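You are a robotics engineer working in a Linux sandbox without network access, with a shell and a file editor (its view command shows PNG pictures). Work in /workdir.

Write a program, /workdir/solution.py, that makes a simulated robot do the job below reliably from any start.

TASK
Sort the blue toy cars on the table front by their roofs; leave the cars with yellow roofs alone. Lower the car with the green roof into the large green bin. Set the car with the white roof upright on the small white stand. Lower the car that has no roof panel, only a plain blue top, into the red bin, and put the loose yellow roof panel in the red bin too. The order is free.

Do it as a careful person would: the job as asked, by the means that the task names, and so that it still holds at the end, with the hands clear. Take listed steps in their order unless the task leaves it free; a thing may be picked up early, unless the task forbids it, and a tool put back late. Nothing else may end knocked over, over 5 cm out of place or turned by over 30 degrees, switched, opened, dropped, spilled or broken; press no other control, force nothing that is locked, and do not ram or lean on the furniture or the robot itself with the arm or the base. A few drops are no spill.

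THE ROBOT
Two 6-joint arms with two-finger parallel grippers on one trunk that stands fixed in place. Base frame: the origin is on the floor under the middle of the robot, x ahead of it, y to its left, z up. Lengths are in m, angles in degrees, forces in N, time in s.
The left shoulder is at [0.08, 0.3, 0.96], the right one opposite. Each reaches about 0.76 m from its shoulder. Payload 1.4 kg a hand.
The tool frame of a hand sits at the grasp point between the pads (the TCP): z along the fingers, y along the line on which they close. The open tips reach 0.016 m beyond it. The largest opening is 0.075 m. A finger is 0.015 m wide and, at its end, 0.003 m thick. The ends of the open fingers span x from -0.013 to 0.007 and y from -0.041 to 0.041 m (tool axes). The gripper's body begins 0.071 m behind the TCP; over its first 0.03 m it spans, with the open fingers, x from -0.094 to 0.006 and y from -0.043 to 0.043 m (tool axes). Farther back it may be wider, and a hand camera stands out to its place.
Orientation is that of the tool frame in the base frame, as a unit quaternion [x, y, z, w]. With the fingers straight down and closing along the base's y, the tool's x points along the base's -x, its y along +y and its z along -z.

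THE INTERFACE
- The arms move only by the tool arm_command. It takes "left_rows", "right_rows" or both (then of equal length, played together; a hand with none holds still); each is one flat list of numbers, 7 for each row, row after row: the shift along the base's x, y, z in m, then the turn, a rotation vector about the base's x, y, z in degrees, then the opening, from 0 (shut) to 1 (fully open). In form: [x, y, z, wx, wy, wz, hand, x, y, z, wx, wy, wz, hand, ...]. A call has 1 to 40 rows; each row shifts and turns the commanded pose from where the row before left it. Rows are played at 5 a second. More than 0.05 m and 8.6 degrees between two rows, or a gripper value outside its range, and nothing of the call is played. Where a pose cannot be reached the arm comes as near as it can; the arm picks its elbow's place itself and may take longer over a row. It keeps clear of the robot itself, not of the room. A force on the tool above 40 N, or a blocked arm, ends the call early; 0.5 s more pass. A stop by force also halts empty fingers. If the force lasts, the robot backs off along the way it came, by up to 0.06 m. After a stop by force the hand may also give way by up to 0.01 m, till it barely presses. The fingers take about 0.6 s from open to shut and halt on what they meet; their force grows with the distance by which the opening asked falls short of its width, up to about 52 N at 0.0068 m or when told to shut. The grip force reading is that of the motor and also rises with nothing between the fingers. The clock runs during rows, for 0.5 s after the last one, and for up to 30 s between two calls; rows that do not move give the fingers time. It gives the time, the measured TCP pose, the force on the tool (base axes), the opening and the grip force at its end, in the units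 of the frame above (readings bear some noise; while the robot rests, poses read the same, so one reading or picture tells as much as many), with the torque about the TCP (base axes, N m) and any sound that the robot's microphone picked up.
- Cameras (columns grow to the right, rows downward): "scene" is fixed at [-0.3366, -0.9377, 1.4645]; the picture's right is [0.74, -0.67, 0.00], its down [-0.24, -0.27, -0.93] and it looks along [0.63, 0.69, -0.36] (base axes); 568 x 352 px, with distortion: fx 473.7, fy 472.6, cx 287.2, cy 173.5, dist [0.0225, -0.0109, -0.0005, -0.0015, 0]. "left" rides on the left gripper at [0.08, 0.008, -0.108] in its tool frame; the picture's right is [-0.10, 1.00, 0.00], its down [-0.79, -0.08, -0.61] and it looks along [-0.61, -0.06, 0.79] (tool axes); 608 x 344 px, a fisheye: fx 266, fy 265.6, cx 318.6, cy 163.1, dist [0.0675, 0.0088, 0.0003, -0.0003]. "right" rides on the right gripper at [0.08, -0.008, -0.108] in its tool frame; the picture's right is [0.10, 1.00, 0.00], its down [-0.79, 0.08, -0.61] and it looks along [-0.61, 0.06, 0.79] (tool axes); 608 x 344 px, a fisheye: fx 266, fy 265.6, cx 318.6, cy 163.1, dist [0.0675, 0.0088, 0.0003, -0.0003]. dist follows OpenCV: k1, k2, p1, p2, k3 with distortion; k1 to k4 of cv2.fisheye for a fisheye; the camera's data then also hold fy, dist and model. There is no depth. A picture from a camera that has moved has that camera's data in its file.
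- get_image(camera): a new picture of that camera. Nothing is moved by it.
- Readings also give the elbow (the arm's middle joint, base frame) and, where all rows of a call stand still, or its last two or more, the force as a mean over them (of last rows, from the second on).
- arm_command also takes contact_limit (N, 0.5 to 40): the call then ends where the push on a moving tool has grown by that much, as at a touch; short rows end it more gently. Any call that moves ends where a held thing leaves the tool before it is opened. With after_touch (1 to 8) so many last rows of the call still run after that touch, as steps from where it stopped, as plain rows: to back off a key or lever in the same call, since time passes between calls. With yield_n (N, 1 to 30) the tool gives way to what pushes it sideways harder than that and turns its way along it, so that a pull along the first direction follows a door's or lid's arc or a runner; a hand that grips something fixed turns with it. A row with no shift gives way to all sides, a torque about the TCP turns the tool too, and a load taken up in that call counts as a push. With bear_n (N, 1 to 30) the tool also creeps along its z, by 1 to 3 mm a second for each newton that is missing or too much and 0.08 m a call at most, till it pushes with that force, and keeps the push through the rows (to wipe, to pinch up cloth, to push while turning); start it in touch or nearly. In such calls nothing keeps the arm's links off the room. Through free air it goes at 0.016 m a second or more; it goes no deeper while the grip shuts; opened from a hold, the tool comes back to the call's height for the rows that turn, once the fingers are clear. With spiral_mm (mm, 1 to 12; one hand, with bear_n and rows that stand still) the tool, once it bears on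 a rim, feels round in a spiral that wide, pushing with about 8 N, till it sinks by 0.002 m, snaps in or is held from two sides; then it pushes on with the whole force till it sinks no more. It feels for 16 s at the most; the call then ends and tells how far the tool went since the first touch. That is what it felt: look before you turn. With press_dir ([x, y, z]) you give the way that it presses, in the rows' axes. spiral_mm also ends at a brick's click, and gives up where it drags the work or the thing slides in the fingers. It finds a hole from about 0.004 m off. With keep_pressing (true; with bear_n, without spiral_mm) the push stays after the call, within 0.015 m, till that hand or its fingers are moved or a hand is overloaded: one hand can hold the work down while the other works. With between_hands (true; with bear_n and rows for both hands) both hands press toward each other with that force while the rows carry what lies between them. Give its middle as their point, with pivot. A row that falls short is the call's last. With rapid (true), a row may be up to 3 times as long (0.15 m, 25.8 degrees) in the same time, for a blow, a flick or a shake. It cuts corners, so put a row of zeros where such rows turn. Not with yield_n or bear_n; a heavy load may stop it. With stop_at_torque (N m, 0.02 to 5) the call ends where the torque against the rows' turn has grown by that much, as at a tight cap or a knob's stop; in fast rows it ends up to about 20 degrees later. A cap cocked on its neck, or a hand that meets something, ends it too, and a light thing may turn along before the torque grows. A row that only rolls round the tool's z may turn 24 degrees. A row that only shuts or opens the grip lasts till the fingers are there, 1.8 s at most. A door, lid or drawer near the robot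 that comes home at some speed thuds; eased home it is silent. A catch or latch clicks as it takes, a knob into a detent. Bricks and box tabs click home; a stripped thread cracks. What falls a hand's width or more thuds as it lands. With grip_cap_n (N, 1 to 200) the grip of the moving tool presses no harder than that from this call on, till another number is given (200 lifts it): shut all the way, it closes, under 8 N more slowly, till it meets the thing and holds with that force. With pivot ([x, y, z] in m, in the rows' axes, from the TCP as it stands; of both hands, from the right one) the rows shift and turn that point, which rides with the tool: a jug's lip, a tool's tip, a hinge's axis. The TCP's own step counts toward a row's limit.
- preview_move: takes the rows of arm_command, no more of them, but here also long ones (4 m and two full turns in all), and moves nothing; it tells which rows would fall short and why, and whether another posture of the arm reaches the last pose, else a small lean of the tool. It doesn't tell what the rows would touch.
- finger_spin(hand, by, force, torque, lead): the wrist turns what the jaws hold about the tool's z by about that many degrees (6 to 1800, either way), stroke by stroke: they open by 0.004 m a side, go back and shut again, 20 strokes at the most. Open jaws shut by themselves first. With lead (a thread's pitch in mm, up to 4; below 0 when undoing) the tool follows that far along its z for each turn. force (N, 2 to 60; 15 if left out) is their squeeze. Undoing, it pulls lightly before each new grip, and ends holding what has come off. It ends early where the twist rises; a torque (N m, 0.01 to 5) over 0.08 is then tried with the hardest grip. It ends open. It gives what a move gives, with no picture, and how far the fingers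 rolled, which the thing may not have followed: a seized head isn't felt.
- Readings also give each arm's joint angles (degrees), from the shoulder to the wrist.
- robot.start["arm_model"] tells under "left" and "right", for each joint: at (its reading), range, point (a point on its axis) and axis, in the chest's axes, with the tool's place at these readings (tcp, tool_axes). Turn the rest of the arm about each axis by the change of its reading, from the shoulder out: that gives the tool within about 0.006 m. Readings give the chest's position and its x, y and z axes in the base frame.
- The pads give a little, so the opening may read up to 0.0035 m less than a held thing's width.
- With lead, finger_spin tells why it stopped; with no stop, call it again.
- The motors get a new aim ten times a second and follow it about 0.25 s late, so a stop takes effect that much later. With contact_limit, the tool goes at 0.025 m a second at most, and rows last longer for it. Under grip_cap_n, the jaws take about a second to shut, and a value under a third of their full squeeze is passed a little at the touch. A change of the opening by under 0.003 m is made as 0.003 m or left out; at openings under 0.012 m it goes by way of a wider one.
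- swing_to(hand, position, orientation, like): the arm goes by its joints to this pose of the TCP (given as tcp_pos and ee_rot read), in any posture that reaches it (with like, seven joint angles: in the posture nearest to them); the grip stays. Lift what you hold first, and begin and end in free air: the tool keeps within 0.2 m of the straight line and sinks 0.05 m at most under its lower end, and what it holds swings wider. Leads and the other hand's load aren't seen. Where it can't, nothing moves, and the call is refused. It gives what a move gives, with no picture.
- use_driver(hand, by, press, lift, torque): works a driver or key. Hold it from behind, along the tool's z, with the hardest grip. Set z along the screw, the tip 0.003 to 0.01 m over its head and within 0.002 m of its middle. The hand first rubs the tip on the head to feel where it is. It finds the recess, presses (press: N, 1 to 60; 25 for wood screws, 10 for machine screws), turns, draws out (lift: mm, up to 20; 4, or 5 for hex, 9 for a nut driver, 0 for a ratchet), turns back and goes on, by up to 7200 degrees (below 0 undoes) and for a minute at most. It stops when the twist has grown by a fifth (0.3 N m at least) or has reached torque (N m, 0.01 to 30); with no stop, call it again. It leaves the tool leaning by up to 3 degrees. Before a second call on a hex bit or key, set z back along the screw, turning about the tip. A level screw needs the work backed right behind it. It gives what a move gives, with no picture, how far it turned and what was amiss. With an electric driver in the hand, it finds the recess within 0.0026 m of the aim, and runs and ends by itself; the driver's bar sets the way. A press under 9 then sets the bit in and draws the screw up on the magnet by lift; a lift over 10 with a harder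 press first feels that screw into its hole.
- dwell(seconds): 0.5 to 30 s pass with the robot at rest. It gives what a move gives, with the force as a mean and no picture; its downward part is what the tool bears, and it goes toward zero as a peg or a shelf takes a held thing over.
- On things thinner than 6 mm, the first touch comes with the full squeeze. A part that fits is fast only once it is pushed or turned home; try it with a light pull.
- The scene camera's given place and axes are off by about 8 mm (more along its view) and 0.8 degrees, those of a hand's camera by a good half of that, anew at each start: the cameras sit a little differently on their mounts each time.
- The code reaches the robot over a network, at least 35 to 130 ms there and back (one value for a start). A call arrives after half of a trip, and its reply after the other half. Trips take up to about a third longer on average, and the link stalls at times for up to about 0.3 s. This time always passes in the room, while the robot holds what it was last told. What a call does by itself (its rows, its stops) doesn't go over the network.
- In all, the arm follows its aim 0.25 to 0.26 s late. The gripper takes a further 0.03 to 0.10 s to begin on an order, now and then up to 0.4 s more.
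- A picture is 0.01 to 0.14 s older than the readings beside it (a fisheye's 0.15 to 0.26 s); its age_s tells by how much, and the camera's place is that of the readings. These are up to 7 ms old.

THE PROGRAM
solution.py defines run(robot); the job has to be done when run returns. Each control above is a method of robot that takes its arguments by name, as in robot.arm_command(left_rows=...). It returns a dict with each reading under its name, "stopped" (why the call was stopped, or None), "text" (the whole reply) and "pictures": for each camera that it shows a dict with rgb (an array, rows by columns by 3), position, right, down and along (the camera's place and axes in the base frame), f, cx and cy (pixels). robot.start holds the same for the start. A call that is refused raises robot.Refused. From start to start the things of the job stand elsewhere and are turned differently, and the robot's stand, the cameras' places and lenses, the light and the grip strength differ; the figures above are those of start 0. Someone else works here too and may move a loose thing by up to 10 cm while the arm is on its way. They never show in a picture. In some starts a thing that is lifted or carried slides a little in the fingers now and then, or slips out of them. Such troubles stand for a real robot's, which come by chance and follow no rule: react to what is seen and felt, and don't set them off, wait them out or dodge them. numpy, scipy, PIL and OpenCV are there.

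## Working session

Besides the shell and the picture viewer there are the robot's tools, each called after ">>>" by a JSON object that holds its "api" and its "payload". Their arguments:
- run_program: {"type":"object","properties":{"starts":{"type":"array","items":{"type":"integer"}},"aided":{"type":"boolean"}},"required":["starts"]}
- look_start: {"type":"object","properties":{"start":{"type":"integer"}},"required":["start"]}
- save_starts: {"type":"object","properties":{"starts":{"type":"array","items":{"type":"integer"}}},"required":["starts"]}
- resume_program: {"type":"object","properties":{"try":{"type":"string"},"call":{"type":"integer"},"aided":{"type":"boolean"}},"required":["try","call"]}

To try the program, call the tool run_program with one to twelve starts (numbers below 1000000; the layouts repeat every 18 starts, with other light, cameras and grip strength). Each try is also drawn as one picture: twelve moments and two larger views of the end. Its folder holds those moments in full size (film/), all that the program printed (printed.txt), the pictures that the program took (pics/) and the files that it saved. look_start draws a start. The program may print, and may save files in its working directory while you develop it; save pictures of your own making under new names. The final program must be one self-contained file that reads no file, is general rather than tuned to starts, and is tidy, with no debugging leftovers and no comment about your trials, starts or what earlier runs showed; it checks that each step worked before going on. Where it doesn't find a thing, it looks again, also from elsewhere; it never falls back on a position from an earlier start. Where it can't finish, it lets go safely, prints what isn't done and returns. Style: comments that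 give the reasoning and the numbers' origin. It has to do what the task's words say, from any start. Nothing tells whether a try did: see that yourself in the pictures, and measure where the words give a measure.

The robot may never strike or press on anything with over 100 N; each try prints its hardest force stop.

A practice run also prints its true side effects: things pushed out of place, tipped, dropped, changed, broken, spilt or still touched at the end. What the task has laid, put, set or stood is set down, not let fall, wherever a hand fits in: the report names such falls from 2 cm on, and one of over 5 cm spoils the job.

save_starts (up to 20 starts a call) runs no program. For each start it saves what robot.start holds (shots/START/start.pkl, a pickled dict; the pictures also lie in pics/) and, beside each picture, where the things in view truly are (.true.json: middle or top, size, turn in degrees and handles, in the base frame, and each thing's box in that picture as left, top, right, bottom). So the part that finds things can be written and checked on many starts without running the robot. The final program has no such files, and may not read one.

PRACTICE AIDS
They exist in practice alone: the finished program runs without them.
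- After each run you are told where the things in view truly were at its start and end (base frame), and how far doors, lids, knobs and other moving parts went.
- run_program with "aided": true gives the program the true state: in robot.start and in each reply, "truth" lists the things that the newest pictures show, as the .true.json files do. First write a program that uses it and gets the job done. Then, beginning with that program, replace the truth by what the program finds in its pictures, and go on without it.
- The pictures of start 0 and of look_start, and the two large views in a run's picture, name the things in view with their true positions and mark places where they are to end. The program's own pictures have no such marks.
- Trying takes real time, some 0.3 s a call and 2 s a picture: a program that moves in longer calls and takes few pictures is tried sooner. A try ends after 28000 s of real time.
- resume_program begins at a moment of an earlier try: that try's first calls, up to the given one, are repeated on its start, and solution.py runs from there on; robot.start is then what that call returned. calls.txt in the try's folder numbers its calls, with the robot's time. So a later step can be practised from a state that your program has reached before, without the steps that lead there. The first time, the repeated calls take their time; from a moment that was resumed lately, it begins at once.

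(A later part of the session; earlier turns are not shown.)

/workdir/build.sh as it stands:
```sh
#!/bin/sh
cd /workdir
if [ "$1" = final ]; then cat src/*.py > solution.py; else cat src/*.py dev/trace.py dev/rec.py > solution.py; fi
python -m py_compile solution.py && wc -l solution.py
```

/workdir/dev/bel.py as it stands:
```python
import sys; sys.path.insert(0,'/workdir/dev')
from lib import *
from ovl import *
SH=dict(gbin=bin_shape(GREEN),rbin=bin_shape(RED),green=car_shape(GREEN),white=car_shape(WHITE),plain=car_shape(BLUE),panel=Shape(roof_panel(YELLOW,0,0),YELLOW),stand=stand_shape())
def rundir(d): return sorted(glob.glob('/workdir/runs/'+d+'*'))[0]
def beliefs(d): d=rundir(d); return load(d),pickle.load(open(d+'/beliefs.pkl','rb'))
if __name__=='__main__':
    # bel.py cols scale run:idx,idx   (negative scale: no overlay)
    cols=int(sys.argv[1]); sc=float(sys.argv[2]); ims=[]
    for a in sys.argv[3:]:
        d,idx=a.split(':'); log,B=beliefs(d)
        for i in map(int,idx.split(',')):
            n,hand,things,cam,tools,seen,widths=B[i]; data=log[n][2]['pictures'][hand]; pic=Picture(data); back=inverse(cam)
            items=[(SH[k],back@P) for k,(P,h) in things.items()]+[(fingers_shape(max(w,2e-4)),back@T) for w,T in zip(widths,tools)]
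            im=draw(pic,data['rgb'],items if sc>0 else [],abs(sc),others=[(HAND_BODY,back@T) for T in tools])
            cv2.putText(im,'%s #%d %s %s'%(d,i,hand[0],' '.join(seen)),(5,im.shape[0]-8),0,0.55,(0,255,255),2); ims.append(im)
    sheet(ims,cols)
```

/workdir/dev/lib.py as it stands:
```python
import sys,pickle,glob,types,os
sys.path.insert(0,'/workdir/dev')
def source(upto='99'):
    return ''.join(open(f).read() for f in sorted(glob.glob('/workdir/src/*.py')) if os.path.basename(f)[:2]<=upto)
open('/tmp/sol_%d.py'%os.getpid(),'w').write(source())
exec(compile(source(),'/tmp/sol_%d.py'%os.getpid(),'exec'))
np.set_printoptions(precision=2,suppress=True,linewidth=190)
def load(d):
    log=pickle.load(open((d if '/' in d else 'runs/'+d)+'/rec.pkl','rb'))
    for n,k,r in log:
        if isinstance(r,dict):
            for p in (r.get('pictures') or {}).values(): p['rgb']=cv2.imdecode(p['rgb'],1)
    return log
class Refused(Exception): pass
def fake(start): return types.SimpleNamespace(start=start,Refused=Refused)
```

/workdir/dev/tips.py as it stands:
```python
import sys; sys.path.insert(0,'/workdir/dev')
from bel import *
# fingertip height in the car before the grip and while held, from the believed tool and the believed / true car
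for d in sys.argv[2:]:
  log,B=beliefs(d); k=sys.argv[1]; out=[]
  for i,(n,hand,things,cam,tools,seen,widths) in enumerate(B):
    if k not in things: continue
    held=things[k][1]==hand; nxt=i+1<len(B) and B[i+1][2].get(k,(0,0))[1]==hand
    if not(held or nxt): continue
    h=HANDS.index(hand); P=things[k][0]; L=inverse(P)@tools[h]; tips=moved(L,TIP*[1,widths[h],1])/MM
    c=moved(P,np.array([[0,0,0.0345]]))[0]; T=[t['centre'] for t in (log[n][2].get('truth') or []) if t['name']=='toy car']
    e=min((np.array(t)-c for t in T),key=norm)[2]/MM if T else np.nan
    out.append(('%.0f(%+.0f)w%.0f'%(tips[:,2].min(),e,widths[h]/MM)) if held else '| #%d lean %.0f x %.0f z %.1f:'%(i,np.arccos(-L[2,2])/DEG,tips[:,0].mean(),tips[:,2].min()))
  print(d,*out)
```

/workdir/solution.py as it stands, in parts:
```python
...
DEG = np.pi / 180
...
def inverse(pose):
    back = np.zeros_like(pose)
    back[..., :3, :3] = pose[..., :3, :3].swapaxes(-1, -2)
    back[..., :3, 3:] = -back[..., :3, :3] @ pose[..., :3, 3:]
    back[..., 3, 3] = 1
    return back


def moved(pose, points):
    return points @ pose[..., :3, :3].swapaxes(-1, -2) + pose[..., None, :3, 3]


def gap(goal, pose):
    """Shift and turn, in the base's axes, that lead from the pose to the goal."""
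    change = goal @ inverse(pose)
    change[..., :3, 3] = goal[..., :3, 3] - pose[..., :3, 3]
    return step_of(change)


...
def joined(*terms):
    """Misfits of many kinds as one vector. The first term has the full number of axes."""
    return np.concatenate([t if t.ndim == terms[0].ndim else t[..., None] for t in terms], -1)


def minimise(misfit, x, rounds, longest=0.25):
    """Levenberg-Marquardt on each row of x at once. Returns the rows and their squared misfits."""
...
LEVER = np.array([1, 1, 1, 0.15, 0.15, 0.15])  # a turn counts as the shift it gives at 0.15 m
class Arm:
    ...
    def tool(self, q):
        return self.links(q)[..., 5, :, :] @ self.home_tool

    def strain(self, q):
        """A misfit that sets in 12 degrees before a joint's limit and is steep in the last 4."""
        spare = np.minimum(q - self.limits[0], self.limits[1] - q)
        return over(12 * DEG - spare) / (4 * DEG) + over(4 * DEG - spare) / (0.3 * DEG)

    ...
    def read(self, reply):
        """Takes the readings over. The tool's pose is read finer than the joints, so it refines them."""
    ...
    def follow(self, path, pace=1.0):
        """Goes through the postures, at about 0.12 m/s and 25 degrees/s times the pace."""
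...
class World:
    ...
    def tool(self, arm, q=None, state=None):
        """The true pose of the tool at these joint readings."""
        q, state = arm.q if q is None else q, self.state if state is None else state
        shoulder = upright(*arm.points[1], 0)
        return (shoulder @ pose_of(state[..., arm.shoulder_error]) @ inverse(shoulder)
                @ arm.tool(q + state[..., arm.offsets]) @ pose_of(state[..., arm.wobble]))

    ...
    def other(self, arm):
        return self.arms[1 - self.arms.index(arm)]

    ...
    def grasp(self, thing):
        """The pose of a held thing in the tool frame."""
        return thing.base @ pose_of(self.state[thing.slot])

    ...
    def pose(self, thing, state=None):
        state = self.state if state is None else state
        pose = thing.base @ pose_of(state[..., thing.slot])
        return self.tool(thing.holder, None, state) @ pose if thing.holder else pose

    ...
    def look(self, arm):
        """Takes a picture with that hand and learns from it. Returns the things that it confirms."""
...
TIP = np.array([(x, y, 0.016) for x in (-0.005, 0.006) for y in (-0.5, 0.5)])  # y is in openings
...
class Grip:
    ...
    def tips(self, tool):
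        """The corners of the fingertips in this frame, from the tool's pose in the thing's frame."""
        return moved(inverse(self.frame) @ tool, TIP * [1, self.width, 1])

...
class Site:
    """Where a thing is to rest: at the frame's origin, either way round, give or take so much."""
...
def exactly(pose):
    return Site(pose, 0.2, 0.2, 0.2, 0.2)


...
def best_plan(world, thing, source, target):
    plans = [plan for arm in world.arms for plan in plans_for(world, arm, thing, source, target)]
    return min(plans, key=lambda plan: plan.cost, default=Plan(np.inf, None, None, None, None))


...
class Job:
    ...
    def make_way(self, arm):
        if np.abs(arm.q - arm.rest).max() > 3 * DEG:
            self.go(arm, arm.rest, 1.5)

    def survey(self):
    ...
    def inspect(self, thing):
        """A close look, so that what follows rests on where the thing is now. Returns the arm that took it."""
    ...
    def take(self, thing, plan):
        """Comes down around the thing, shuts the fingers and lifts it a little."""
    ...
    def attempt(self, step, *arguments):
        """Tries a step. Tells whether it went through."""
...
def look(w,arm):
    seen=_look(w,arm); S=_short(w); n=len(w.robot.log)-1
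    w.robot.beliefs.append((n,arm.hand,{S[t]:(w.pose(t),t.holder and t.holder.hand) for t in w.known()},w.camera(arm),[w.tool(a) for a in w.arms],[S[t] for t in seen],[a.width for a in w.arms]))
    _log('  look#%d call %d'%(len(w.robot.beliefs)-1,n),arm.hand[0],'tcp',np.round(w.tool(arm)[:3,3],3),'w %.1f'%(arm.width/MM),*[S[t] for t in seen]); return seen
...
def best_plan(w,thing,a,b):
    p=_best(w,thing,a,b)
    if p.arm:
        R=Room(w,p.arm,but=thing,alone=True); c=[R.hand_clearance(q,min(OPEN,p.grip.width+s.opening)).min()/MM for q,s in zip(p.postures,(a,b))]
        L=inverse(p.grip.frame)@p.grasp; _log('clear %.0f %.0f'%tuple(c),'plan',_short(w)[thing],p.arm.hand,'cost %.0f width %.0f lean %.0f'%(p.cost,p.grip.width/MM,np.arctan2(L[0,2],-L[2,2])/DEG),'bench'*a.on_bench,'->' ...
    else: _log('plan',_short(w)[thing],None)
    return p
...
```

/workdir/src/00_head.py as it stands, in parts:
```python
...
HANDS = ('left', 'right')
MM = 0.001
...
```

View /workdir/v/a.png

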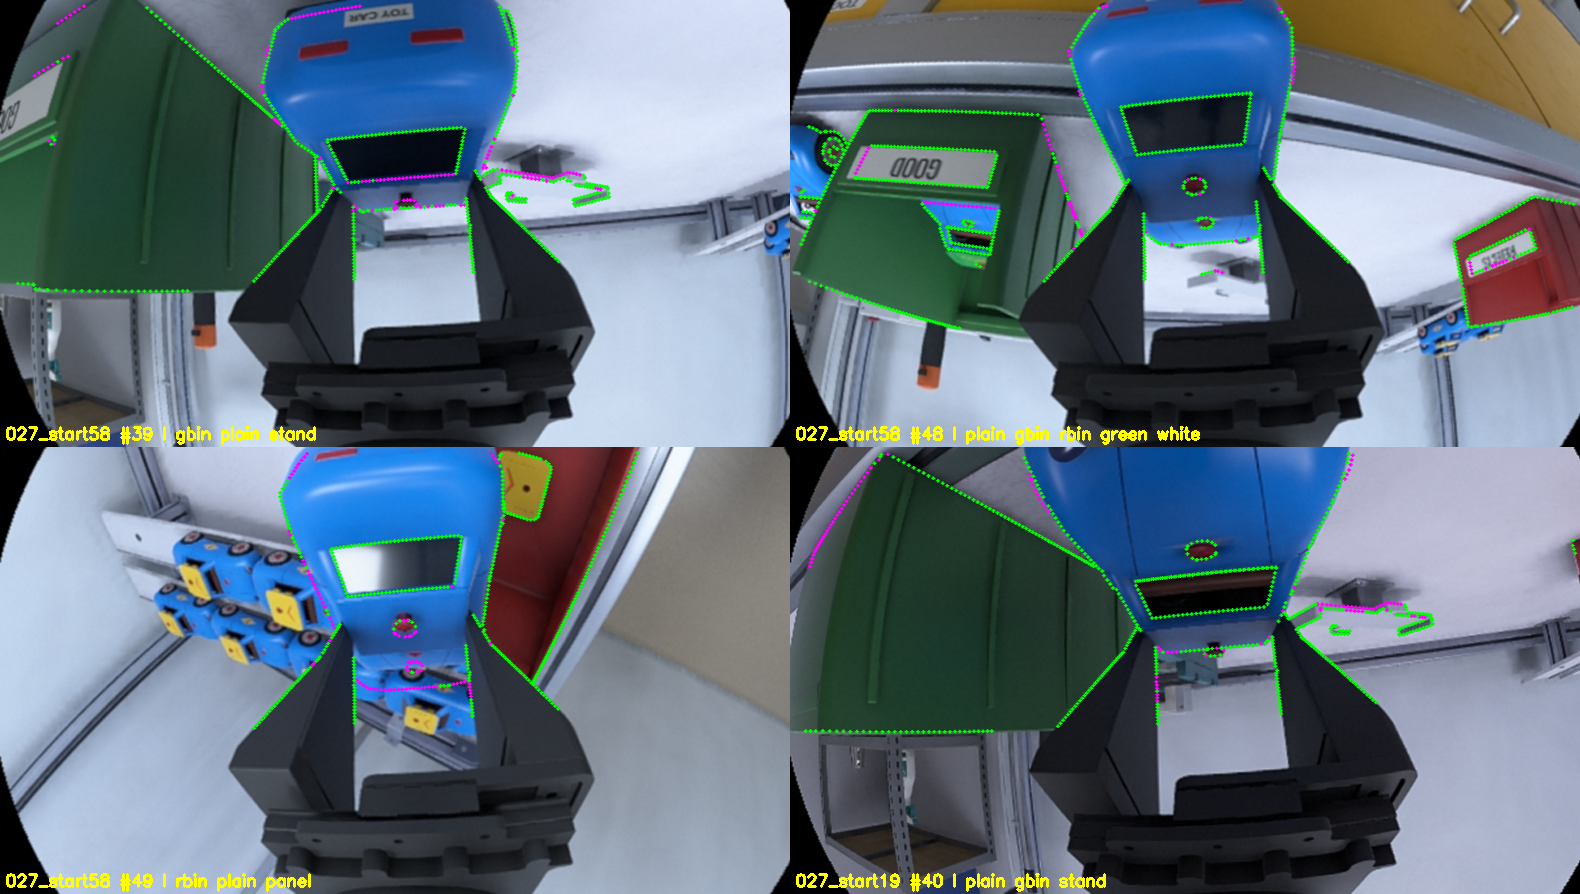

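```bash
cd /workdir && export OMP_NUM_THREADS=1; R=$(ls runs | grep -E '^(020|022|026|027)_'); for k in plain green white; do echo == $k; python dev/tips.py $k $R | sed 's/_start/:/; s/ z [0-9.]*:/:/g'; done
```

```text
== plain
020:1 | #21 lean 60 x -14: 47(-0)w55 47(-0)w55 47(-1)w55 47(-0)w55 | #49 lean 52 x -7: 57(+1)w51 57(+1)w51 57(+1)w51 57(+1)w51 | #57 lean 56 x -10: 59(+0)w50 59(+1)w50 59(+1)w50 58(+1)w50 | #65 lean 57 x -12: 50(+0)w54 50(-0)w54 50(+0)w54 50(+0)w54 | #73 lean 44 x -9: 54(-0)w50 54(-0)w50 54(-1)w50 54(+0)w50 54(+0)w50 | #83 lean 44 x -9: 50(+0)w53 50(-1)w53 50(-1)w53 50(-0)w53
020:10 | #23 lean 34 x -15: 48(-1)w51 48(-1)w51 48(+1)w51 48(-1)w51 | #51 lean 34 x -14: 47(-1)w51 47(-0)w51 47(-1)w51 47(-2)w51
020:12 | #21 lean 32 x -11: 54(+1)w50 53(-0)w50 54(-0)w50 54(+1)w50 | #39 lean 32 x -16: 49(-1)w51 49(-1)w51 48(-1)w51 48(-1)w51
020:13 | #33 lean 22 x -13: 48(-1)w51 48(-2)w51 47(-1)w51 47(-2)w51
020:15 | #39 lean 14 x -9: 51(-2)w50 51(-2)w50 50(-1)w50 50(-2)w50
020:16 | #32 lean 18 x -13: 48(-0)w51 48(-1)w51 48(-2)w51 48(-1)w51
020:17 | #21 lean 31 x -13: 48(-0)w50 48(-0)w50 48(-0)w50 48(-1)w50 | #39 lean 48 x -13: 55(+0)w50 54(+0)w50 54(-1)w50 54(-1)w50
020:47 | #21 lean 28 x -16: 49(-0)w51 49(-3)w51 50(-6)w51 50(-0)w51 | #39 lean 24 x -15: 49(-4)w51 49(-2)w51 48(-1)w51 48(-1)w51
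022:19 | #21 lean 59 x -12: 47(-1)w55 47(-5)w50 52(-0)w50 52(-1)w50 52(-0)w50 | #34 lean 49 x -13: 52(-0)w50 54(+1)w50 54(+1)w50 54(+1)w50 | #88 lean 55 x -14: 57(+0)w50 57(+1)w50 57(+1)w50 57(+1)w50 | #96 lean 52 x -12: 51(-1)w50 56(-1)w50 56(-2)w50 56(-2)w50 | #103 lean 42 x -11: 50(-3)w50
022:22 | #21 lean 28 x -15: 51(-1)w50 51(+2)w50 51(-8)w50 51(-1)w50 51(+1)w50 | #40 lean 28 x -12: 50(-0)w50 50(-3)w50 49(-0)w50 49(+0)w50
022:24 | #21 lean 22 x -13: 48(+0)w51 49(-1)w51 49(+1)w51 49(-0)w51 | #39 lean 23 x -16: 51(+2)w51 50(-1)w51 50(-0)w51 50(-0)w51
022:25 | #21 lean 23 x -16: 49(-0)w51 49(+0)w51 49(+0)w51 50(+0)w51 | #39 lean 29 x -17: 49(+0)w51 50(-2)w51 49(-2)w51 50(-2)w51
022:28 | #21 lean 29 x -15: 49(-0)w51 49(-2)w51 49(-3)w51 49(-4)w51 | #39 lean 31 x -17: 48(-3)w51 48(-5)w51 55(-4)w50 55(-1)w50 55(-1)w50 | #48 lean 33 x -17: 48(-1)w51 48(-8)w50 52(-2)w50 52(-1)w50 53(-0)w50 | #57 lean 33 x -16: 49(-1)w51 48(-1)w51 48(-1)w51 48(-0)w51
022:32 | #22 lean 30 x -17: 50(+2)w51 51(+0)w51 51(+1)w51 51(-3)w51 | #40 lean 30 x -17: 49(+0)w51 48(-0)w51 48(-2)w51 48(-1)w51
022:35 | #21 lean 29 x -15: 47(-0)w51 47(-3)w51 47(-4)w51 47(-1)w51 | #39 lean 31 x -12: 47(-1)w51 47(-2)w51 47(-2)w51 47(-2)w51
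022:40 | #21 lean 30 x -15: 47(-1)w51 47(-1)w51 48(+0)w51 48(+0)w51 | #41 lean 28 x -15: 48(-1)w51 48(-0)w51 48(-1)w51 47(-0)w51
026:55 | #22 lean 59 x -12: 52(-1)w50 52(+0)w50 52(-0)w50 | #42 lean 51 x -6: 57(+1)w50 57(+1)w50 57(+1)w50 57(+2)w50 | #50 lean 51 x -7: 55(+1)w50 55(+1)w50 55(+1)w50 55(+1)w50 | #58 lean 51 x -7: 52(-5)w53 52(-1)w53 52(-2)w53 52(+1)w53 52(+1)w53
026:56 | #21 lean 35 x -15: 47(-2)w51 47(-2)w51 47(-1)w51 | #39 lean 34 x -13: 53(-1)w50 52(-1)w50 52(-2)w50 52(-2)w50
026:57 | #21 lean 29 x -13: 47(-1)w51 47(-1)w51 47(-1)w51 | #39 lean 38 x -14: 48(-1)w50 49(-2)w50 51(-2)w50 52(-1)w50
026:58 | #21 lean 28 x -15: 51(-1)w50 51(+0)w50 51(+1)w50 | #39 lean 22 x -14: 49(-1)w50 52(-0)w50 52(-1)w50 52(-1)w50
026:59 | #22 lean 30 x -14: 49(+0)w51 49(+3)w51 49(-0)w51 | #40 lean 30 x -13: 49(-4)w51 49(-2)w51 49(-1)w51 48(-0)w51 49(+0)w51
026:60 | #21 lean 28 x -11: 48(-1)w51 48(-2)w51 48(-1)w51 | #38 lean 26 x -8: 48(-4)w51 48(-2)w51 48(-1)w51 48(-0)w51 48(-1)w51 48(-3)w51 48(-2)w51 48(-0)w51
026:61 | #21 lean 31 x -15: 48(-0)w51 48(+1)w51 48(-0)w51 | #38 lean 17 x -14: 49(-0)w51 48(-0)w51 48(-1)w51 48(-1)w51
026:62 | #32 lean 30 x -13: 49(-1)w50 49(-2)w50 49(-1)w50 49(-2)w50
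026:63 | #35 lean 31 x -15: 49(+1)w51 50(-1)w51 50(-1)w51 | #52 lean 31 x -16: 48(-3)w51 48(-2)w51 48(-2)w51 48(-1)w51 48(-2)w51
026:64 | #21 lean 34 x -13: 47(-3)w51 48(-5)w51 48(-6)w51 | #70 lean 33 x -18: 49(-1)w51 49(-1)w51 48(-2)w51 49(-1)w51
026:66 | #29 lean 34 x -12: 47(-1)w51 48(-4)w51 48(+1)w51 | #46 lean 30 x -15: 51(-2)w51 51(-1)w51 50(-2)w51 50(-2)w51
026:67 | #32 lean 12 x -15: 48(+0)w51 | #40 lean 42 x -7: 51(+0)w54 50(-1)w54 50(-9)w50 50(-6)w50
027:19 | #21 lean 61 x -23: 48(-1)w51 49(-1)w51 49(-0)w51 | #39 lean 41 x -13: 49(-1)w51
027:55 | #22 lean 61 x -21: 52(-1)w50 52(-0)w50 52(-1)w50 | #39 lean 52 x -18: 51(+0)w50 51(+0)w50 51(-0)w50 | #45 lean 40 x -15: 50(-1)w50 50(-2)w50 50(+0)w50 50(+0)w50
027:58 | #21 lean 26 x -16: 52(-1)w50 54(-2)w50 54(+0)w50 | #38 lean 42 x -16: 48(-1)w51 | #47 lean 19 x -13: 50(+0)w50 51(-7)w50
027:64 | #22 lean 30 x -16: 49(-1)w51 49(+0)w51 49(-4)w51 49(-7)w51 49(-4)w51 | #43 lean 32 x -18: 50(-3)w51 50(+0)w51 49(-1)w51 50(+0)w51
027:67 | #34 lean 7 x -16: 48(-1)w51 49(-2)w51 50(-1)w51 50(-2)w51 50(-2)w51
027:73 | #22 lean 61 x -21: 47(-1)w51 47(+0)w51 47(-0)w51 | #40 lean 45 x -14: 48(-0)w51 48(-1)w51 48(-1)w51 48(-1)w51
== green
020:1 | #11 lean 31 x -13: 47(-2)w55 47(-1)w55 47(-1)w55 47(-1)w55
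020:10 | #11 lean 24 x -20: 48(-1)w56 47(-1)w56 47(-1)w56 47(-1)w56
020:12 | #11 lean 21 x -16: 48(-0)w56 47(-2)w56 47(-2)w56 47(-1)w56
020:13 | #12 lean 24 x -17: 47(-1)w56 47(-3)w56 47(-1)w56 47(-1)w56
020:15 | #11 lean 23 x -15: 49(-2)w55 49(-3)w55 49(-2)w55 49(-2)w55
020:16 | #11 lean 34 x -18: 47(-1)w56 47(-1)w56 48(-0)w56 48(-1)w56
020:17 | #11 lean 31 x -17: 48(-1)w56 48(-1)w56 48(-1)w56 48(-1)w56
020:47 | #11 lean 5 x -19: 48(-1)w56 48(-2)w56 48(-1)w56 48(-1)w56
022:19 | #11 lean 31 x -11: 48(-2)w55 47(-1)w55 47(-1)w55 47(+0)w55
022:22 | #11 lean 31 x -17: 48(-2)w56 48(-1)w56 48(-2)w56 48(-1)w56
022:24 | #11 lean 18 x -18: 49(-1)w56 48(-3)w56 48(-1)w56 48(-1)w56
022:25 | #11 lean 19 x -18: 50(-1)w55 50(-2)w55 50(-1)w55 50(-1)w55
022:28 | #11 lean 14 x -18: 50(-0)w56 49(-2)w56 49(-2)w56 49(-2)w56
022:32 | #11 lean 26 x -16: 48(-1)w56 47(-2)w56 47(-2)w56 47(-1)w56
022:35 | #11 lean 21 x -16: 47(+1)w56 47(-1)w56 47(-3)w56 47(-1)w56
022:40 | #11 lean 28 x -18: 49(-1)w56 48(-1)w56 48(-2)w56 48(-1)w56
026:55 | #12 lean 31 x -12: 47(-1)w55 47(-2)w55 47(-1)w55 47(-1)w55
026:56 | #11 lean 24 x -17: 48(-1)w56 47(-3)w56 47(-2)w56 47(-2)w56
026:57 | #11 lean 24 x -18: 50(-1)w56 49(-1)w56 49(-2)w56 49(-2)w56
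026:58 | #11 lean 19 x -18: 48(-0)w56 47(-1)w56 47(-1)w56 47(-2)w56
026:59 | #11 lean 23 x -17: 49(-1)w56 49(-2)w56 49(-3)w56 49(-2)w56 49(-1)w56
026:60 | #11 lean 24 x -17: 49(-2)w56 49(-3)w56 49(-2)w56 49(-2)w56
026:61 | #11 lean 21 x -18: 49(-1)w56 49(-1)w56 48(-1)w56 48(-2)w56
026:62 | #11 lean 28 x -18: 49(-1)w56 49(-2)w56 48(-2)w56 48(-2)w56
026:63 | #15 lean 16 x -18: 51(-1)w55 | #25 lean 15 x -19: 48(-1)w56 48(-1)w56 48(-1)w56 48(-1)w56
026:64 | #11 lean 24 x -18: 48(-1)w56 48(-1)w56 48(-1)w56 48(-2)w56
026:66 | #11 lean 34 x -16: 48(-2)w56 48(-2)w56 48(-1)w56 48(-1)w56
026:67 | #11 lean 19 x -18: 50(-2)w56 50(-3)w56 50(-2)w56 50(-2)w56
027:19 | #11 lean 31 x -11: 47(-2)w55 47(-0)w55 47(+19)w56 47(+18)w56
027:55 | #11 lean 31 x -12: 47(-0)w56 47(-1)w56 47(-0)w56 47(-0)w56
027:58 | #11 lean 24 x -17: 50(-2)w56 49(-3)w56 49(-2)w56 49(-1)w56
027:64 | #11 lean 20 x -17: 51(-1)w56 51(-1)w56 51(-2)w56 51(-3)w56 51(-1)w56
027:67 | #11 lean 18 x -17: 50(-2)w56 49(-1)w56 49(-2)w56 49(-1)w56 49(-2)w56 49(-1)w56
027:73 | #11 lean 31 x -10: 49(-1)w55 49(-0)w55 49(+19)w56 49(+23)w56 49(+23)w56
== white
020:1 | #93 lean 61 x -19: 48(-0)w56 49(+3)w56 49(+0)w56 49(+5)w56 | #101 lean 72 x -18: 57(-0)w47 57(-2)w47 57(-0)w47 57(-1)w47 57(-1)w47 56(+1)w47
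020:10 | #62 lean 67 x -13: 48(-1)w55 48(-1)w55 48(-1)w55 48(-1)w55 | #72 lean 67 x -14: 50(-2)w55 50(-6)w55 50(+1)w55 50(-0)w55
020:12 | #50 lean 68 x -11: 49(-2)w56 49(-3)w56 49(+0)w56 49(-1)w56 49(-1)w56 49(-1)w56
020:13 | #44 lean 64 x -12: 50(-1)w55 50(-4)w55 50(+0)w55 49(-0)w55
020:15 | #50 lean 68 x -11: 48(-1)w56 48(-5)w56 48(-3)w56 47(+0)w56
020:16 | #43 lean 69 x -9: 49(-1)w56 49(-4)w56 50(-2)w56 50(-1)w56 49(-1)w56 49(+0)w56
020:17 | #51 lean 69 x -11: 47(-3)w56 47(-7)w56 48(-3)w56 47(+1)w56 47(-1)w56 47(-2)w56 47(-0)w56
020:47 | #50 lean 61 x -15: 50(-2)w56 50(-3)w56 50(-1)w56 50(-1)w56
022:19 | #114 lean 37 x -15: 48(-1)w55 48(-1)w55 48(-9)w55 48(-1)w55 47(-1)w55 48(-2)w55 | #125 lean 73 x -18: 56(-2)w47 56(-2)w47 56(-1)w47 56(-1)w47 56(-1)w47 56(-1)w47
022:22 | #51 lean 68 x -11: 49(-2)w56 49(-5)w56 49(-2)w56 49(-1)w56
022:24 | #58 lean 60 x -14: 48(-1)w56 49(-1)w56 49(-1)w56 49(-0)w56
022:25 | #50 lean 69 x -8: 47(-3)w56 46(-7)w56 46(-4)w56 46(-4)w56
022:28 | #69 lean 67 x -13: 47(-3)w56 47(-6)w56 47(-1)w56 48(+1)w56 48(-0)w56 47(+1)w56
022:32 | #50 lean 32 x -15: 48(-1)w56 48(+0)w56 48(-9)w56 48(-3)w56 48(-4)w56 | #59 lean 72 x -16: 58(-1)w46 58(-0)w46 58(+1)w46 58(+1)w46
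022:35 | #50 lean 69 x -9: 49(-2)w56 49(-4)w56 49(-3)w56 49(-0)w56
022:40 | #52 lean 67 x -14: 49(-2)w55 49(-0)w55 49(-1)w55 49(-0)w55
026:55 | #69 lean 53 x -17: 50(+0)w56 49(-1)w56 49(-1)w56 | #76 lean 73 x -16: 56(+0)w46 56(-1)w46 56(-3)w46 56(-3)w46 56(-0)w46 56(-5)w46 56(-3)w46
026:56 | #50 lean 67 x -12: 49(-3)w55 49(-2)w55 48(-1)w55 49(-1)w55 48(-1)w55 48(-0)w55
026:57 | #50 lean 68 x -9: 47(-2)w56 47(-5)w56 47(-2)w56 47(-1)w56 47(-0)w56
026:58 | #50 lean 19 x -16: 49(-1)w56 49(-2)w56 49(-1)w56
026:59 | #52 lean 69 x -9: 49(-3)w55 49(-4)w55 49(-3)w55 49(-0)w55
026:60 | #53 lean 61 x -12: 49(-1)w55 49(-3)w55 49(-2)w55 49(+0)w55
026:61 | #48 lean 33 x -15: 48(-1)w56 48(-1)w56 48(-1)w56 | #55 lean 55 x -18: 57(-0)w46 57(-2)w46 57(-1)w46 57(+0)w46 57(+1)w46 57(+3)w46
026:62 | #43 lean 63 x -13: 48(-1)w55 48(-4)w55 48(-2)w55 48(+1)w55
026:63 | #64 lean 59 x -15: 48(-0)w56 49(-2)w56 49(-1)w56 49(-2)w56
026:64 | #81 lean 67 x -13: 47(-2)w56 47(-8)w56 47(-2)w56 47(-3)w56 46(+1)w56 46(-1)w56 46(-3)w56 46(-0)w56
026:66 | #57 lean 69 x -12: 49(-1)w55 49(-3)w55 49(-0)w55 49(+0)w55 49(+1)w55 49(+0)w55 49(+1)w55
026:67 | #51 lean 66 x -15: 51(-2)w55 51(-4)w55 51(-1)w55 51(-2)w55 50(+0)w55
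027:19 | #45 lean 32 x -15: 48(-1)w56 48(-0)w56 48(-1)w56 | #52 lean 73 x -17: 56(-1)w47 56(-1)w47 56(-1)w47 56(-0)w47 56(+1)w47
027:55 | #55 lean 66 x -18: 51(-1)w56 51(-1)w56 51(-0)w56 | #62 lean 72 x -17: 58(-0)w46 58(-1)w46 58(-1)w46 58(-1)w46 58(-0)w46
027:58 | #56 lean 67 x -12: 49(-2)w55 49(-6)w55 49(+1)w55 49(-5)w55 49(-0)w55
027:64 | #54 lean 67 x -10: 50(-1)w55 50(-7)w55 50(-1)w55 50(+1)w55 50(+1)w55 50(-1)w55 50(+1)w55
027:67 | #46 lean 66 x -13: 49(-2)w56 49(-4)w56 49(-1)w56 48(-1)w56 48(-2)w56 48(-0)w56
027:73 | #50 lean 42 x -16: 51(-1)w55 51(-1)w55 52(-0)w55 | #57 lean 72 x -18: 55(+0)w47 55(-1)w47 55(-1)w47 56(-0)w47
```

```bash
cd /workdir && cat dev/rec.py; cat dev/mkres.py; export OMP_NUM_THREADS=1; python - <<'E'
import sys; sys.path.insert(0,'/workdir/dev')
from bel import *
for d in sorted(glob.glob('/workdir/runs/02[0267]_*')):
    log=load(d)
    g=[(round(r[h+'_gripper_width']/MM,1),round(r[h+'_gripper_force'])) for n,k,r in log if n=='arm_command' for h in HANDS if h+'_rows' in k and k[h+'_rows'][-1]==0 and not any(k[h+'_rows']) ]
    print(d.split('/')[-1],g[:7])
E
```

```text
# ---- development only: records every call and reply
import pickle as _pickle, traceback as _tb, time as _time
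np.set_printoptions(precision=3, suppress=True, linewidth=170)
class _Rec:
    def __init__(s, robot):
        s.beliefs = []; s._r = robot; s.Refused = robot.Refused; s.start = robot.start; s.log = [('start', {}, s._pack(robot.start))]
    def _pack(s, r):
        r = dict(r)
        if r.get('pictures'):
            r['pictures'] = {c: {**p, 'rgb': cv2.imencode('.png', p['rgb'])[1]} for c, p in r['pictures'].items()}
        return r
    def __getattr__(s, name):
        f = getattr(s._r, name)
        def call(**k):
            try: r = f(**k)
            except s.Refused as e:
                s.log.append((name, k, ('refused', str(e)))); raise
            s.log.append((name, k, s._pack(r))); return r
        return call
_run = run
def run(robot):
    rec = _Rec(robot)
    try: _run(rec)
    except Exception: _tb.print_exc()
    _pickle.dump(rec.log, open('rec.pkl', 'wb')); _pickle.dump(rec.beliefs, open('beliefs.pkl', 'wb'))
# mkres.py RUN [test file]: a dev build that can begin in the middle of that run
import sys,pickle,glob,subprocess
st=pickle.load(open(sorted(glob.glob('/workdir/runs/'+sys.argv[1]+'*'))[0]+'/rec.pkl','rb'))[0][2]
subprocess.run('/workdir/build.sh',stdout=subprocess.DEVNULL)
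s=open('/workdir/solution.py').read()
s=s.replace('''    rec = _Rec(robot)
''','''    class _R:
        def __getattr__(s,n): return getattr(robot,n)
    r=_R(); st=dict(robot.dwell(seconds=0.5)); st['arm_model']=%r
    st['pictures']={h:robot.get_image(camera=h)['pictures'][h] for h in HANDS}; r.start=st
    rec = _Rec(r)
'''%(st['arm_model'],))
if len(sys.argv)>2: s+=open(sys.argv[2]).read()
open('/workdir/solution.py','w').write(s)
020_start1 [(55.4, 56), (55.2, 57), (50.9, 56), (50.9, 56), (49.9, 57), (49.9, 56), (53.8, 56)]
020_start10 [(55.8, 54), (50.8, 54), (43.9, 54), (43.9, 54), (43.6, 54), (50.8, 54), (55.4, 54)]
020_start12 [(55.6, 58), (50.2, 58), (43.7, 58), (43.7, 58), (50.6, 58)]
020_start13 [(55.6, 58), (50.7, 58)]
020_start15 [(55.4, 58), (50.5, 58)]
020_start16 [(55.8, 50), (50.7, 50), (55.8, 50)]
020_start17 [(55.8, 54), (50.5, 54), (43.7, 54), (50.2, 54), (55.5, 54)]
020_start47 [(55.5, 51), (43.8, 50), (43.8, 51), (50.7, 51), (55.5, 50)]
022_start19 [(55.4, 56), (50.4, 56), (0.0, 32), (55.2, 56), (55.2, 56), (55.2, 56), (43.7, 56)]
022_start22 [(55.5, 56), (50.5, 56), (43.7, 56), (43.7, 56), (50.5, 56)]
022_start24 [(55.6, 60), (50.6, 59)]
022_start25 [(50.8, 53), (43.6, 54), (50.8, 52)]
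022_start28 [(55.6, 54), (50.7, 54), (43.8, 54), (50.8, 54), (50.7, 54), (50.7, 54), (50.4, 53)]
022_start32 [(50.7, 58), (43.7, 58), (43.7, 58), (43.7, 58), (55.8, 58)]
022_start35 [(55.8, 54), (50.7, 54), (43.8, 54), (50.7, 54), (55.8, 54)]
022_start40 [(55.8, 56), (50.9, 56), (43.7, 56), (43.7, 56), (50.8, 56)]
026_start55 [(55.4, 56), (43.7, 55), (50.2, 54), (50.2, 54), (50.2, 55), (50.2, 55), (53.3, 56)]
026_start56 [(55.7, 56), (50.8, 56), (43.7, 56), (50.2, 56)]
026_start57 [(55.8, 52), (50.8, 52), (43.9, 52), (50.5, 52)]
026_start58 [(55.8, 56), (50.5, 56), (43.8, 56), (50.5, 56), (55.6, 56)]
026_start59 [(55.7, 52), (50.6, 52), (43.8, 52), (50.6, 52)]
026_start60 [(55.7, 60), (43.7, 60), (50.6, 60)]
026_start61 [(55.8, 53), (50.7, 54), (43.8, 53), (50.6, 53), (55.5, 53), (46.5, 53)]
026_start62 [(55.8, 58), (43.6, 58), (50.5, 58)]
026_start63 [(55.6, 53), (0.0, 39), (55.2, 53), (0.0, 38), (55.8, 53), (0.0, 39), (55.6, 53)]
026_start64 [(55.7, 54), (50.6, 54), (43.7, 54), (50.6, 53)]
026_start66 [(55.8, 58), (50.8, 58), (0.0, 37), (50.8, 58), (43.6, 57), (43.6, 58), (50.8, 58)]
026_start67 [(55.8, 58), (50.7, 58), (0.0, 37), (54.0, 58)]
027_start19 [(55.4, 55), (55.2, 56), (50.6, 56), (0.0, 38), (55.7, 56), (46.8, 56)]
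027_start55 [(55.6, 56), (43.4, 56), (50.4, 56), (50.2, 56), (55.6, 56)]
027_start58 [(55.6, 56), (50.5, 56), (43.7, 56), (43.7, 55), (50.8, 55), (0.0, 35), (50.5, 56)]
027_start64 [(55.7, 54), (50.6, 54), (43.7, 54), (50.6, 54)]
027_start67 [(55.8, 58), (50.7, 58)]
027_start73 [(55.4, 57), (43.1, 56), (50.6, 56), (55.4, 56), (46.7, 56)]
```

```bash
cd /workdir && cat > dev/xhold.py <<'E'

# ---- experiment: how well the plain car is held at different squeezes
def _jrun(self):
    w=self.world; self.survey(); car=w.plain_car
    for cap in CAPS:
        self.inspect(car); P=w.pose(car)
        plan=best_plan(w,car,exactly(P),Site(P,6,8,1.5,0.5)); arm=plan.arm
        w.robot.arm_command(**{arm.hand+'_rows':[0,0,0,0,0,0,arm.opening],'grip_cap_n':cap})
        try:
            self.make_way(w.other(arm)); self.take(car,plan)
            def note(tag):
                w.look(arm); G=inverse(w.grasp(car)); tips=moved(G,TIP*[1,.052,1])/MM
                r=[x[2] for x in w.robot.log if x[0]!='get_image'][-1]
                return '%s z%.1f x%.0f l%.1f s%.1f w%.1f g%.0f'%(tag,tips[:,2].min(),tips[:,0].mean(),np.arccos(-G[2,2])/DEG,np.arcsin(G[2,1])/DEG,arm.width/MM,r[arm.hand+'_gripper_force'])
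            out=[note('lift')]; q0=arm.q
            arm.read(w.robot.dwell(seconds=10)); out.append(note('dwell'))
            for k in range(3):
                T=w.tool(arm,q0); qs=[]
                for d in ([0,0,.03,0,0,0],[0.02,0,.03,0.3,0,0.3],[-0.02,0,.03,-0.3,0,-0.3],[0,0,.03,0,0.3,0],[0,0,.03,0,-0.3,0],[0,0,0.03,0,0,0]):
                    G=T.copy(); G[:3,:3]=Rotation.from_rotvec(d[3:]).as_matrix()@T[:3,:3]; G[:3,3]+=d[:3]
                    qs.append(minimise(lambda q: joined(gap(G,w.tool(arm,q))*LEVER/MM,arm.strain(q)),[q0],8)[0][0])
                arm.follow(qs+[q0]); out.append(note('wave'))
            print('cap',cap,*out,sep=' | ')
        except Trouble as t: print('cap',cap,t)
        self.attempt(self.free_hands)
Job.run=_jrun
CAPS=(200,15,200,25)
E
./build.sh && cat dev/xhold.py >> solution.py
```

```text
1746 solution.py
```

>>> {"api": "run_program", "payload": {"starts": [58,57,28], "aided": true}}

```text
start 58: the program ran to its end; ended at 293 s after 153 calls; force stops 0; side effects: none; picture: runs/028_start58/film.png
truly, at the start (base frame, m): toy car middle [0.475, -0.095, 0.885], turned -90.0 degrees; good parts bin middle [0.505, -0.25, 0.912], turned -90.0 degrees; toy car middle [0.475, -0.42, 0.885], turned -90.0 degrees; car stand top [0.687, 0.042, 0.888], turned -35.0 degrees; toy car middle [0.481, 0.142, 0.885], turned 5.0 degrees; reject bin middle [0.474, 0.431, 0.912], turned 1.0 degrees; car roof middle [0.488, 0.06, 0.853], turned -90.0 degrees; rear right wheel middle [0.44, 0.189, 0.867], turned to 0.4 degrees (shut 0.0, open 360.0); front left wheel middle [0.426, -0.457, 0.867], turned to 0.0 degrees (shut 0.0, open 360.0); rear left wheel middle [0.513, 0.196, 0.867], turned to 0.4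 degrees (shut 0.0, open 360.0); car roof middle [0.492, -0.42, 0.911], turned -90.0 degrees; front right wheel middle [0.449, 0.089, 0.867], turned to 0.4 degrees (shut 0.0, open 360.0); rear left wheel middle [0.526, -0.457, 0.867], turned to 0.0 degrees (shut 0.0, open 360.0); front left wheel middle [0.522, 0.096, 0.867], turned to 0.4 degrees (shut 0.0, open 360.0); car roof middle [0.532, 0.611, 0.933], turned -90.0 degrees; toy car middle [0.519, 0.612, 0.904], turned -90.0 degrees
truly, at the end (base frame, m): toy car middle [0.475, -0.095, 0.885], turned -90.0 degrees; good parts bin middle [0.505, -0.25, 0.912], turned -90.0 degrees; toy car middle [0.475, -0.42, 0.885], turned -90.0 degrees; car stand top [0.687, 0.042, 0.888], turned -35.0 degrees; toy car middle [0.49, 0.174, 0.885], turned 4.0 degrees; reject bin middle [0.474, 0.431, 0.912], turned 1.0 degrees; car roof middle [0.485, 0.055, 0.853], turned -88.0 degrees; roof screw middle [0.489, 0.198, 0.912], turned 4.0 degrees; rear right wheel middle [0.45, 0.222, 0.867], turned to -77.5 degrees (shut 0.0, open 360.0); rear left wheel middle [0.523, 0.228, 0.867], turned to -44.7 degrees (shut 0.0, open 360.0); front right wheel middle [0.457, 0.123, 0.867], turned to -9.7 degrees (shut 0.0, open 360.0); front left wheel middle [0.531, 0.128, 0.867], turned to -15.2 degrees (shut 0.0, open 360.0); rear right wheel middle [0.526, -0.058, 0.867], turned to 0.0 degrees (shut 0.0, open 360.0); front right wheel middle [0.426, -0.058, 0.867], turned to 0.0 degrees (shut 0.0, open 360.0); car roof middle [0.492, -0.095, 0.911], turned -90.0 degrees; front right wheel middle [0.426, -0.383, 0.867], turned to 0.0 degrees (shut 0.0, open 360.0)
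truly, parts that move: rear right wheel turns from 0 (shut) to 360 (open) degrees: 0.4 at the start, 0 to 0.4 on the way, 0.4 at the end; front left wheel turns from 0 (shut) to 360 (open) degrees: 0 at the start, 0 to 0 on the way, 0 at the end; rear left wheel turns from 0 (shut) to 360 (open) degrees: 0.4 at the start, 0.4 to 0.4 on the way, 0.4 at the end; front right wheel turns from 0 (shut) to 360 (open) degrees: 0.4 at the start, 0 to 0.4 on the way, 0 at the end; rear left wheel turns from 0 (shut) to 360 (open) degrees: 0 at the start, 0 to 0 on the way, 0 at the end; front left wheel turns from 0 (shut) to 360 (open) degrees: 0.4 at the start, 0.4 to 0.4 on the way, 0.4 at the end; front left wheel turns from 0 (shut) to 360 (open) degrees: 0 at the start, 0 to 0 on the way, 0 at the end; front right wheel turns from 0 (shut) to 360 (open) degrees: 0.4 at the start, 0.4 to 0.4 on the way, 0.4 at the end
cap 200 the left arm was stopped: stopped in row 5 (left hand): the held thing left the tool; the commanded pose is now the measured one
cap | 15 | lift z48.2 x-15 l21.5 s0.4 w50.8 g17 | dwell z48.2 x-15 l21.5 s0.4 w50.8 g17 | wave z55.7 x-16 l28.8 s0.5 w50.8 g16 | wave z55.8 x-16 l28.8 s0.5 w50.8 g16 | wave z55.8 x-16 l28.9 s0.5 w50.8 g16
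cap | 200 | lift z48.9 x-16 l15.8 s0.2 w50.5 g56 | dwell z48.9 x-16 l15.8 s0.2 w50.5 g56 | wave z56.4 x-18 l20.7 s0.4 w50.5 g55 | wave z56.6 x-18 l20.7 s0.3 w50.5 g56 | wave z56.5 x-18 l20.7 s0.5 w50.5 g55
cap | 25 | lift z51.7 x-16 l21.9 s0.3 w50.8 g21 | dwell z51.8 x-16 l21.9 s0.3 w50.8 g21 | wave z51.7 x-16 l21.9 s0.3 w50.8 g21 | wave z51.7 x-16 l21.9 s0.3 w50.8 g21 | wave z53.8 x-16 l23.4 s0.3 w50.8 g20

start 57: the program ran to its end; ended at 259 s after 138 calls; force stops 0; side effects: none; picture: runs/028_start57/film.png
truly, at the start (base frame, m): toy car middle [0.475, -0.095, 0.885], turned -90.0 degrees; good parts bin middle [0.505, -0.25, 0.912], turned -90.0 degrees; toy car middle [0.475, -0.42, 0.885], turned -90.0 degrees; car stand top [0.687, 0.042, 0.888], turned -35.0 degrees; toy car middle [0.47, 0.161, 0.885], turned -43.0 degrees; reject bin middle [0.512, 0.415, 0.912], turned -150.0 degrees; car roof middle [0.488, 0.06, 0.853], turned -90.0 degrees; front right wheel middle [0.41, 0.151, 0.867], turned to 0.3 degrees (shut 0.0, open 360.0); rear right wheel middle [0.478, 0.223, 0.867], turned to 0.3 degrees (shut 0.0, open 360.0); front left wheel middle [0.426, -0.457, 0.867], turned to 0.0 degrees (shut 0.0, open 360.0); car roof middle [0.492, -0.42, 0.911], turned -90.0 degrees; front left wheel middle [0.463, 0.1, 0.867], turned to 0.3 degrees (shut 0.0, open 360.0); rear left wheel middle [0.532, 0.173, 0.867], turned to 0.3 degrees (shut 0.0, open 360.0); rear left wheel middle [0.526, -0.457, 0.867], turned to 0.0 degrees (shut 0.0, open 360.0); front left wheel middle [0.473, 0.575, 0.878], turned to 0.1 degrees (shut 0.0, open 360.0); car roof middle [0.532, 0.611, 0.933], turned -90.0 degrees
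truly, at the end (base frame, m): toy car middle [0.475, -0.095, 0.885], turned -90.0 degrees; good parts bin middle [0.505, -0.25, 0.912], turned -90.0 degrees; toy car middle [0.475, -0.42, 0.885], turned -90.0 degrees; car stand top [0.687, 0.042, 0.888], turned -35.0 degrees; toy car middle [0.482, 0.169, 0.885], turned -49.0 degrees; reject bin middle [0.512, 0.415, 0.912], turned -150.0 degrees; car roof middle [0.488, 0.06, 0.853], turned -90.0 degrees; roof screw middle [0.501, 0.185, 0.912], turned -49.0 degrees; bonnet screw middle [0.458, 0.147, 0.893], turned -49.0 degrees; front right wheel middle [0.421, 0.164, 0.867], turned to 82.1 degrees (shut 0.0, open 360.0); front left wheel middle [0.47, 0.109, 0.867], turned to 50.7 degrees (shut 0.0, open 360.0); rear left wheel middle [0.545, 0.175, 0.867], turned to -53.7 degrees (shut 0.0, open 360.0); car roof middle [0.492, -0.095, 0.911], turned -90.0 degrees; front right wheel middle [0.426, -0.383, 0.867], turned to 0.0 degrees (shut 0.0, open 360.0); front left wheel middle [0.426, -0.132, 0.867], turned to 0.0 degrees (shut 0.0, open 360.0); car roof middle [0.492, -0.42, 0.911], turned -90.0 degrees
truly, parts that move: front right wheel turns from 0 (shut) to 360 (open) degrees: 0.3 at the start, -1.8 to 82.1 on the way, 82.1 at the end; rear right wheel turns from 0 (shut) to 360 (open) degrees: 0.3 at the start, 0 to 0.3 on the way, 0 at the end; front left wheel turns from 0 (shut) to 360 (open) degrees: 0 at the start, 0 to 0 on the way, 0 at the end; front left wheel turns from 0 (shut) to 360 (open) degrees: 0.3 at the start, 0.3 to 0.3 on the way, 0.3 at the end; rear left wheel turns from 0 (shut) to 360 (open) degrees: 0.3 at the start, -1.1 to 0.3 on the way, -1.1 at the end; rear left wheel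 turns from 0 (shut) to 360 (open) degrees: 0 at the start, 0 to 0 on the way, 0 at the end; front left wheel turns from 0 (shut) to 360 (open) degrees: 0.1 at the start, 0.1 to 0.1 on the way, 0.1 at the end; front left wheel turns from 0 (shut) to 360 (open) degrees: 0 at the start, 0 to 0 on the way, 0 at the end
cap 200 the left arm was stopped: stopped in row 4 (left hand): the held thing left the tool; the commanded pose is now the measured one
cap | 15 | lift z48.3 x-16 l23.8 s0.4 w50.8 g10 | dwell z48.2 x-16 l23.8 s0.3 w50.8 g10 | wave z48.2 x-16 l23.7 s0.3 w50.8 g11 | wave z48.3 x-16 l23.7 s0.2 w50.8 g11 | wave z48.3 x-16 l23.8 s0.2 w50.8 g10
cap | 200 | lift z47.4 x-14 l19.8 s-0.3 w50.8 g52 | dwell z47.4 x-14 l19.9 s-0.2 w50.8 g52 | wave z48.4 x-15 l16.8 s-0.3 w50.5 g52 | wave z50.7 x-15 l14.4 s-0.4 w50.5 g52 | wave z51.6 x-14 l13.8 s-0.4 w50.5 g52
cap 25 the left arm was stopped: stopped in row 40 (left hand): the held thing left the tool; the commanded pose is now the measured one

start 28: the program ran to its end; ended at 350 s after 187 calls; force stops 0; side effects: none; picture: runs/028_start28/film.png
truly, at the start (base frame, m): toy car middle [0.475, -0.095, 0.885], turned -90.0 degrees; good parts bin middle [0.505, -0.25, 0.912], turned -90.0 degrees; toy car middle [0.475, -0.42, 0.885], turned -90.0 degrees; car stand top [0.687, 0.042, 0.888], turned -35.0 degrees; toy car middle [0.479, 0.158, 0.885], turned 54.0 degrees; reject bin middle [0.593, 0.416, 0.912], turned -69.0 degrees; car roof middle [0.486, 0.058, 0.853], turned -90.0 degrees; rear right wheel middle [0.416, 0.158, 0.867], turned to -20.0 degrees (shut 0.0, open 360.0); front left wheel middle [0.426, -0.457, 0.867], turned to 0.0 degrees (shut 0.0, open 360.0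); car roof middle [0.492, -0.42, 0.911], turned -90.0 degrees; front right wheel middle [0.498, 0.1, 0.867], turned to -24.7 degrees (shut 0.0, open 360.0); rear left wheel middle [0.526, -0.457, 0.867], turned to 0.0 degrees (shut 0.0, open 360.0); front left wheel middle [0.473, 0.575, 0.878], turned to 0.1 degrees (shut 0.0, open 360.0); bonnet screw middle [0.485, 0.612, 0.907], turned -90.0 degrees; car roof middle [0.532, 0.611, 0.933], turned -90.0 degrees; toy car middle [0.519, 0.612, 0.904], turned -90.0 degrees
truly, at the end (base frame, m): toy car middle [0.475, -0.095, 0.885], turned -90.0 degrees; good parts bin middle [0.505, -0.25, 0.912], turned -90.0 degrees; toy car middle [0.475, -0.42, 0.885], turned -90.0 degrees; car stand top [0.687, 0.042, 0.888], turned -35.0 degrees; toy car middle [0.489, 0.159, 0.885], turned 60.0 degrees; reject bin middle [0.593, 0.416, 0.912], turned -69.0 degrees; car roof middle [0.486, 0.058, 0.853], turned -90.0 degrees; roof screw middle [0.468, 0.172, 0.912], turned 60.0 degrees; rear right wheel middle [0.427, 0.153, 0.867], turned to 11.8 degrees (shut 0.0, open 360.0); front right wheel middle [0.513, 0.103, 0.867], turned to 13.1 degrees (shut 0.0, open 360.0); front right wheel middle [0.426, -0.058, 0.867], turned to 0.0 degrees (shut 0.0, open 360.0); rear right wheel middle [0.526, -0.058, 0.867], turned to 0.0 degrees (shut 0.0, open 360.0); car roof middle [0.492, -0.095, 0.911], turned -90.0 degrees; front right wheel middle [0.426, -0.383, 0.867], turned to 0.0 degrees (shut 0.0, open 360.0); front left wheel middle [0.426, -0.132, 0.867], turned to 0.0 degrees (shut 0.0, open 360.0); car roof middle [0.492, -0.42, 0.911], turned -90.0 degrees
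truly, parts that move: rear right wheel turns from 0 (shut) to 360 (open) degrees: -20 at the start, -20 to 0 on the way, -0.7 at the end; front left wheel turns from 0 (shut) to 360 (open) degrees: 0 at the start, 0 to 0 on the way, 0 at the end; front right wheel turns from 0 (shut) to 360 (open) degrees: -24.7 at the start, -24.7 to 0 on the way, 0 at the end; rear left wheel turns from 0 (shut) to 360 (open) degrees: 0 at the start, 0 to 0 on the way, 0 at the end; front left wheel turns from 0 (shut) to 360 (open) degrees: 0.1 at the start, 0.1 to 0.1 on the way, 0.1 at the end; front left wheel turns from 0 (shut) to 360 (open) degrees: 0 at the start, 0 to 0 on the way, 0 at the end; front right wheel turns from 0 (shut) to 360 (open) degrees: 0 at the start, 0 to 0 on the way, 0 at the end; front right wheel turns from 0 (shut) to 360 (open) degrees: -24.7 at the start, -24.7 to -24.6 on the way, -24.6 at the end
cap | 200 | lift z48.5 x-12 l21.2 s0.4 w50.7 g53 | dwell z48.5 x-12 l21.2 s0.3 w50.7 g54 | wave z51.3 x-12 l22.4 s0.2 w50.5 g53 | wave z51.8 x-13 l22.6 s0.3 w50.5 g53 | wave z51.8 x-12 l22.7 s0.4 w50.5 g54
cap | 15 | lift z48.6 x-15 l18.8 s0.1 w51.2 g10 | dwell z48.6 x-16 l18.8 s0.1 w51.2 g10 | wave z50.1 x-16 l21.8 s0.3 w50.8 g9 | wave z50.2 x-16 l22.4 s0.5 w50.8 g9 | wave z50.2 x-16 l22.5 s0.6 w50.8 g10
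cap | 200 | lift z48.6 x-15 l16.8 s0.2 w50.7 g54 | dwell z48.7 x-15 l16.8 s0.2 w50.7 g54 | wave z48.7 x-15 l16.8 s0.2 w50.7 g54 | wave z49.6 x-15 l18.4 s0.3 w50.5 g54 | wave z49.7 x-15 l18.7 s0.3 w50.5 g54
cap | 25 | lift z48.3 x-13 l20.9 s0.1 w50.8 g21 | dwell z48.4 x-13 l21.0 s0.1 w50.8 g21 | wave z48.4 x-13 l20.9 s0.1 w50.8 g20 | wave z48.3 x-13 l21.0 s0.2 w50.8 g21 | wave z59.8 x-15 l32.9 s-0.1 w50.4 g24
```

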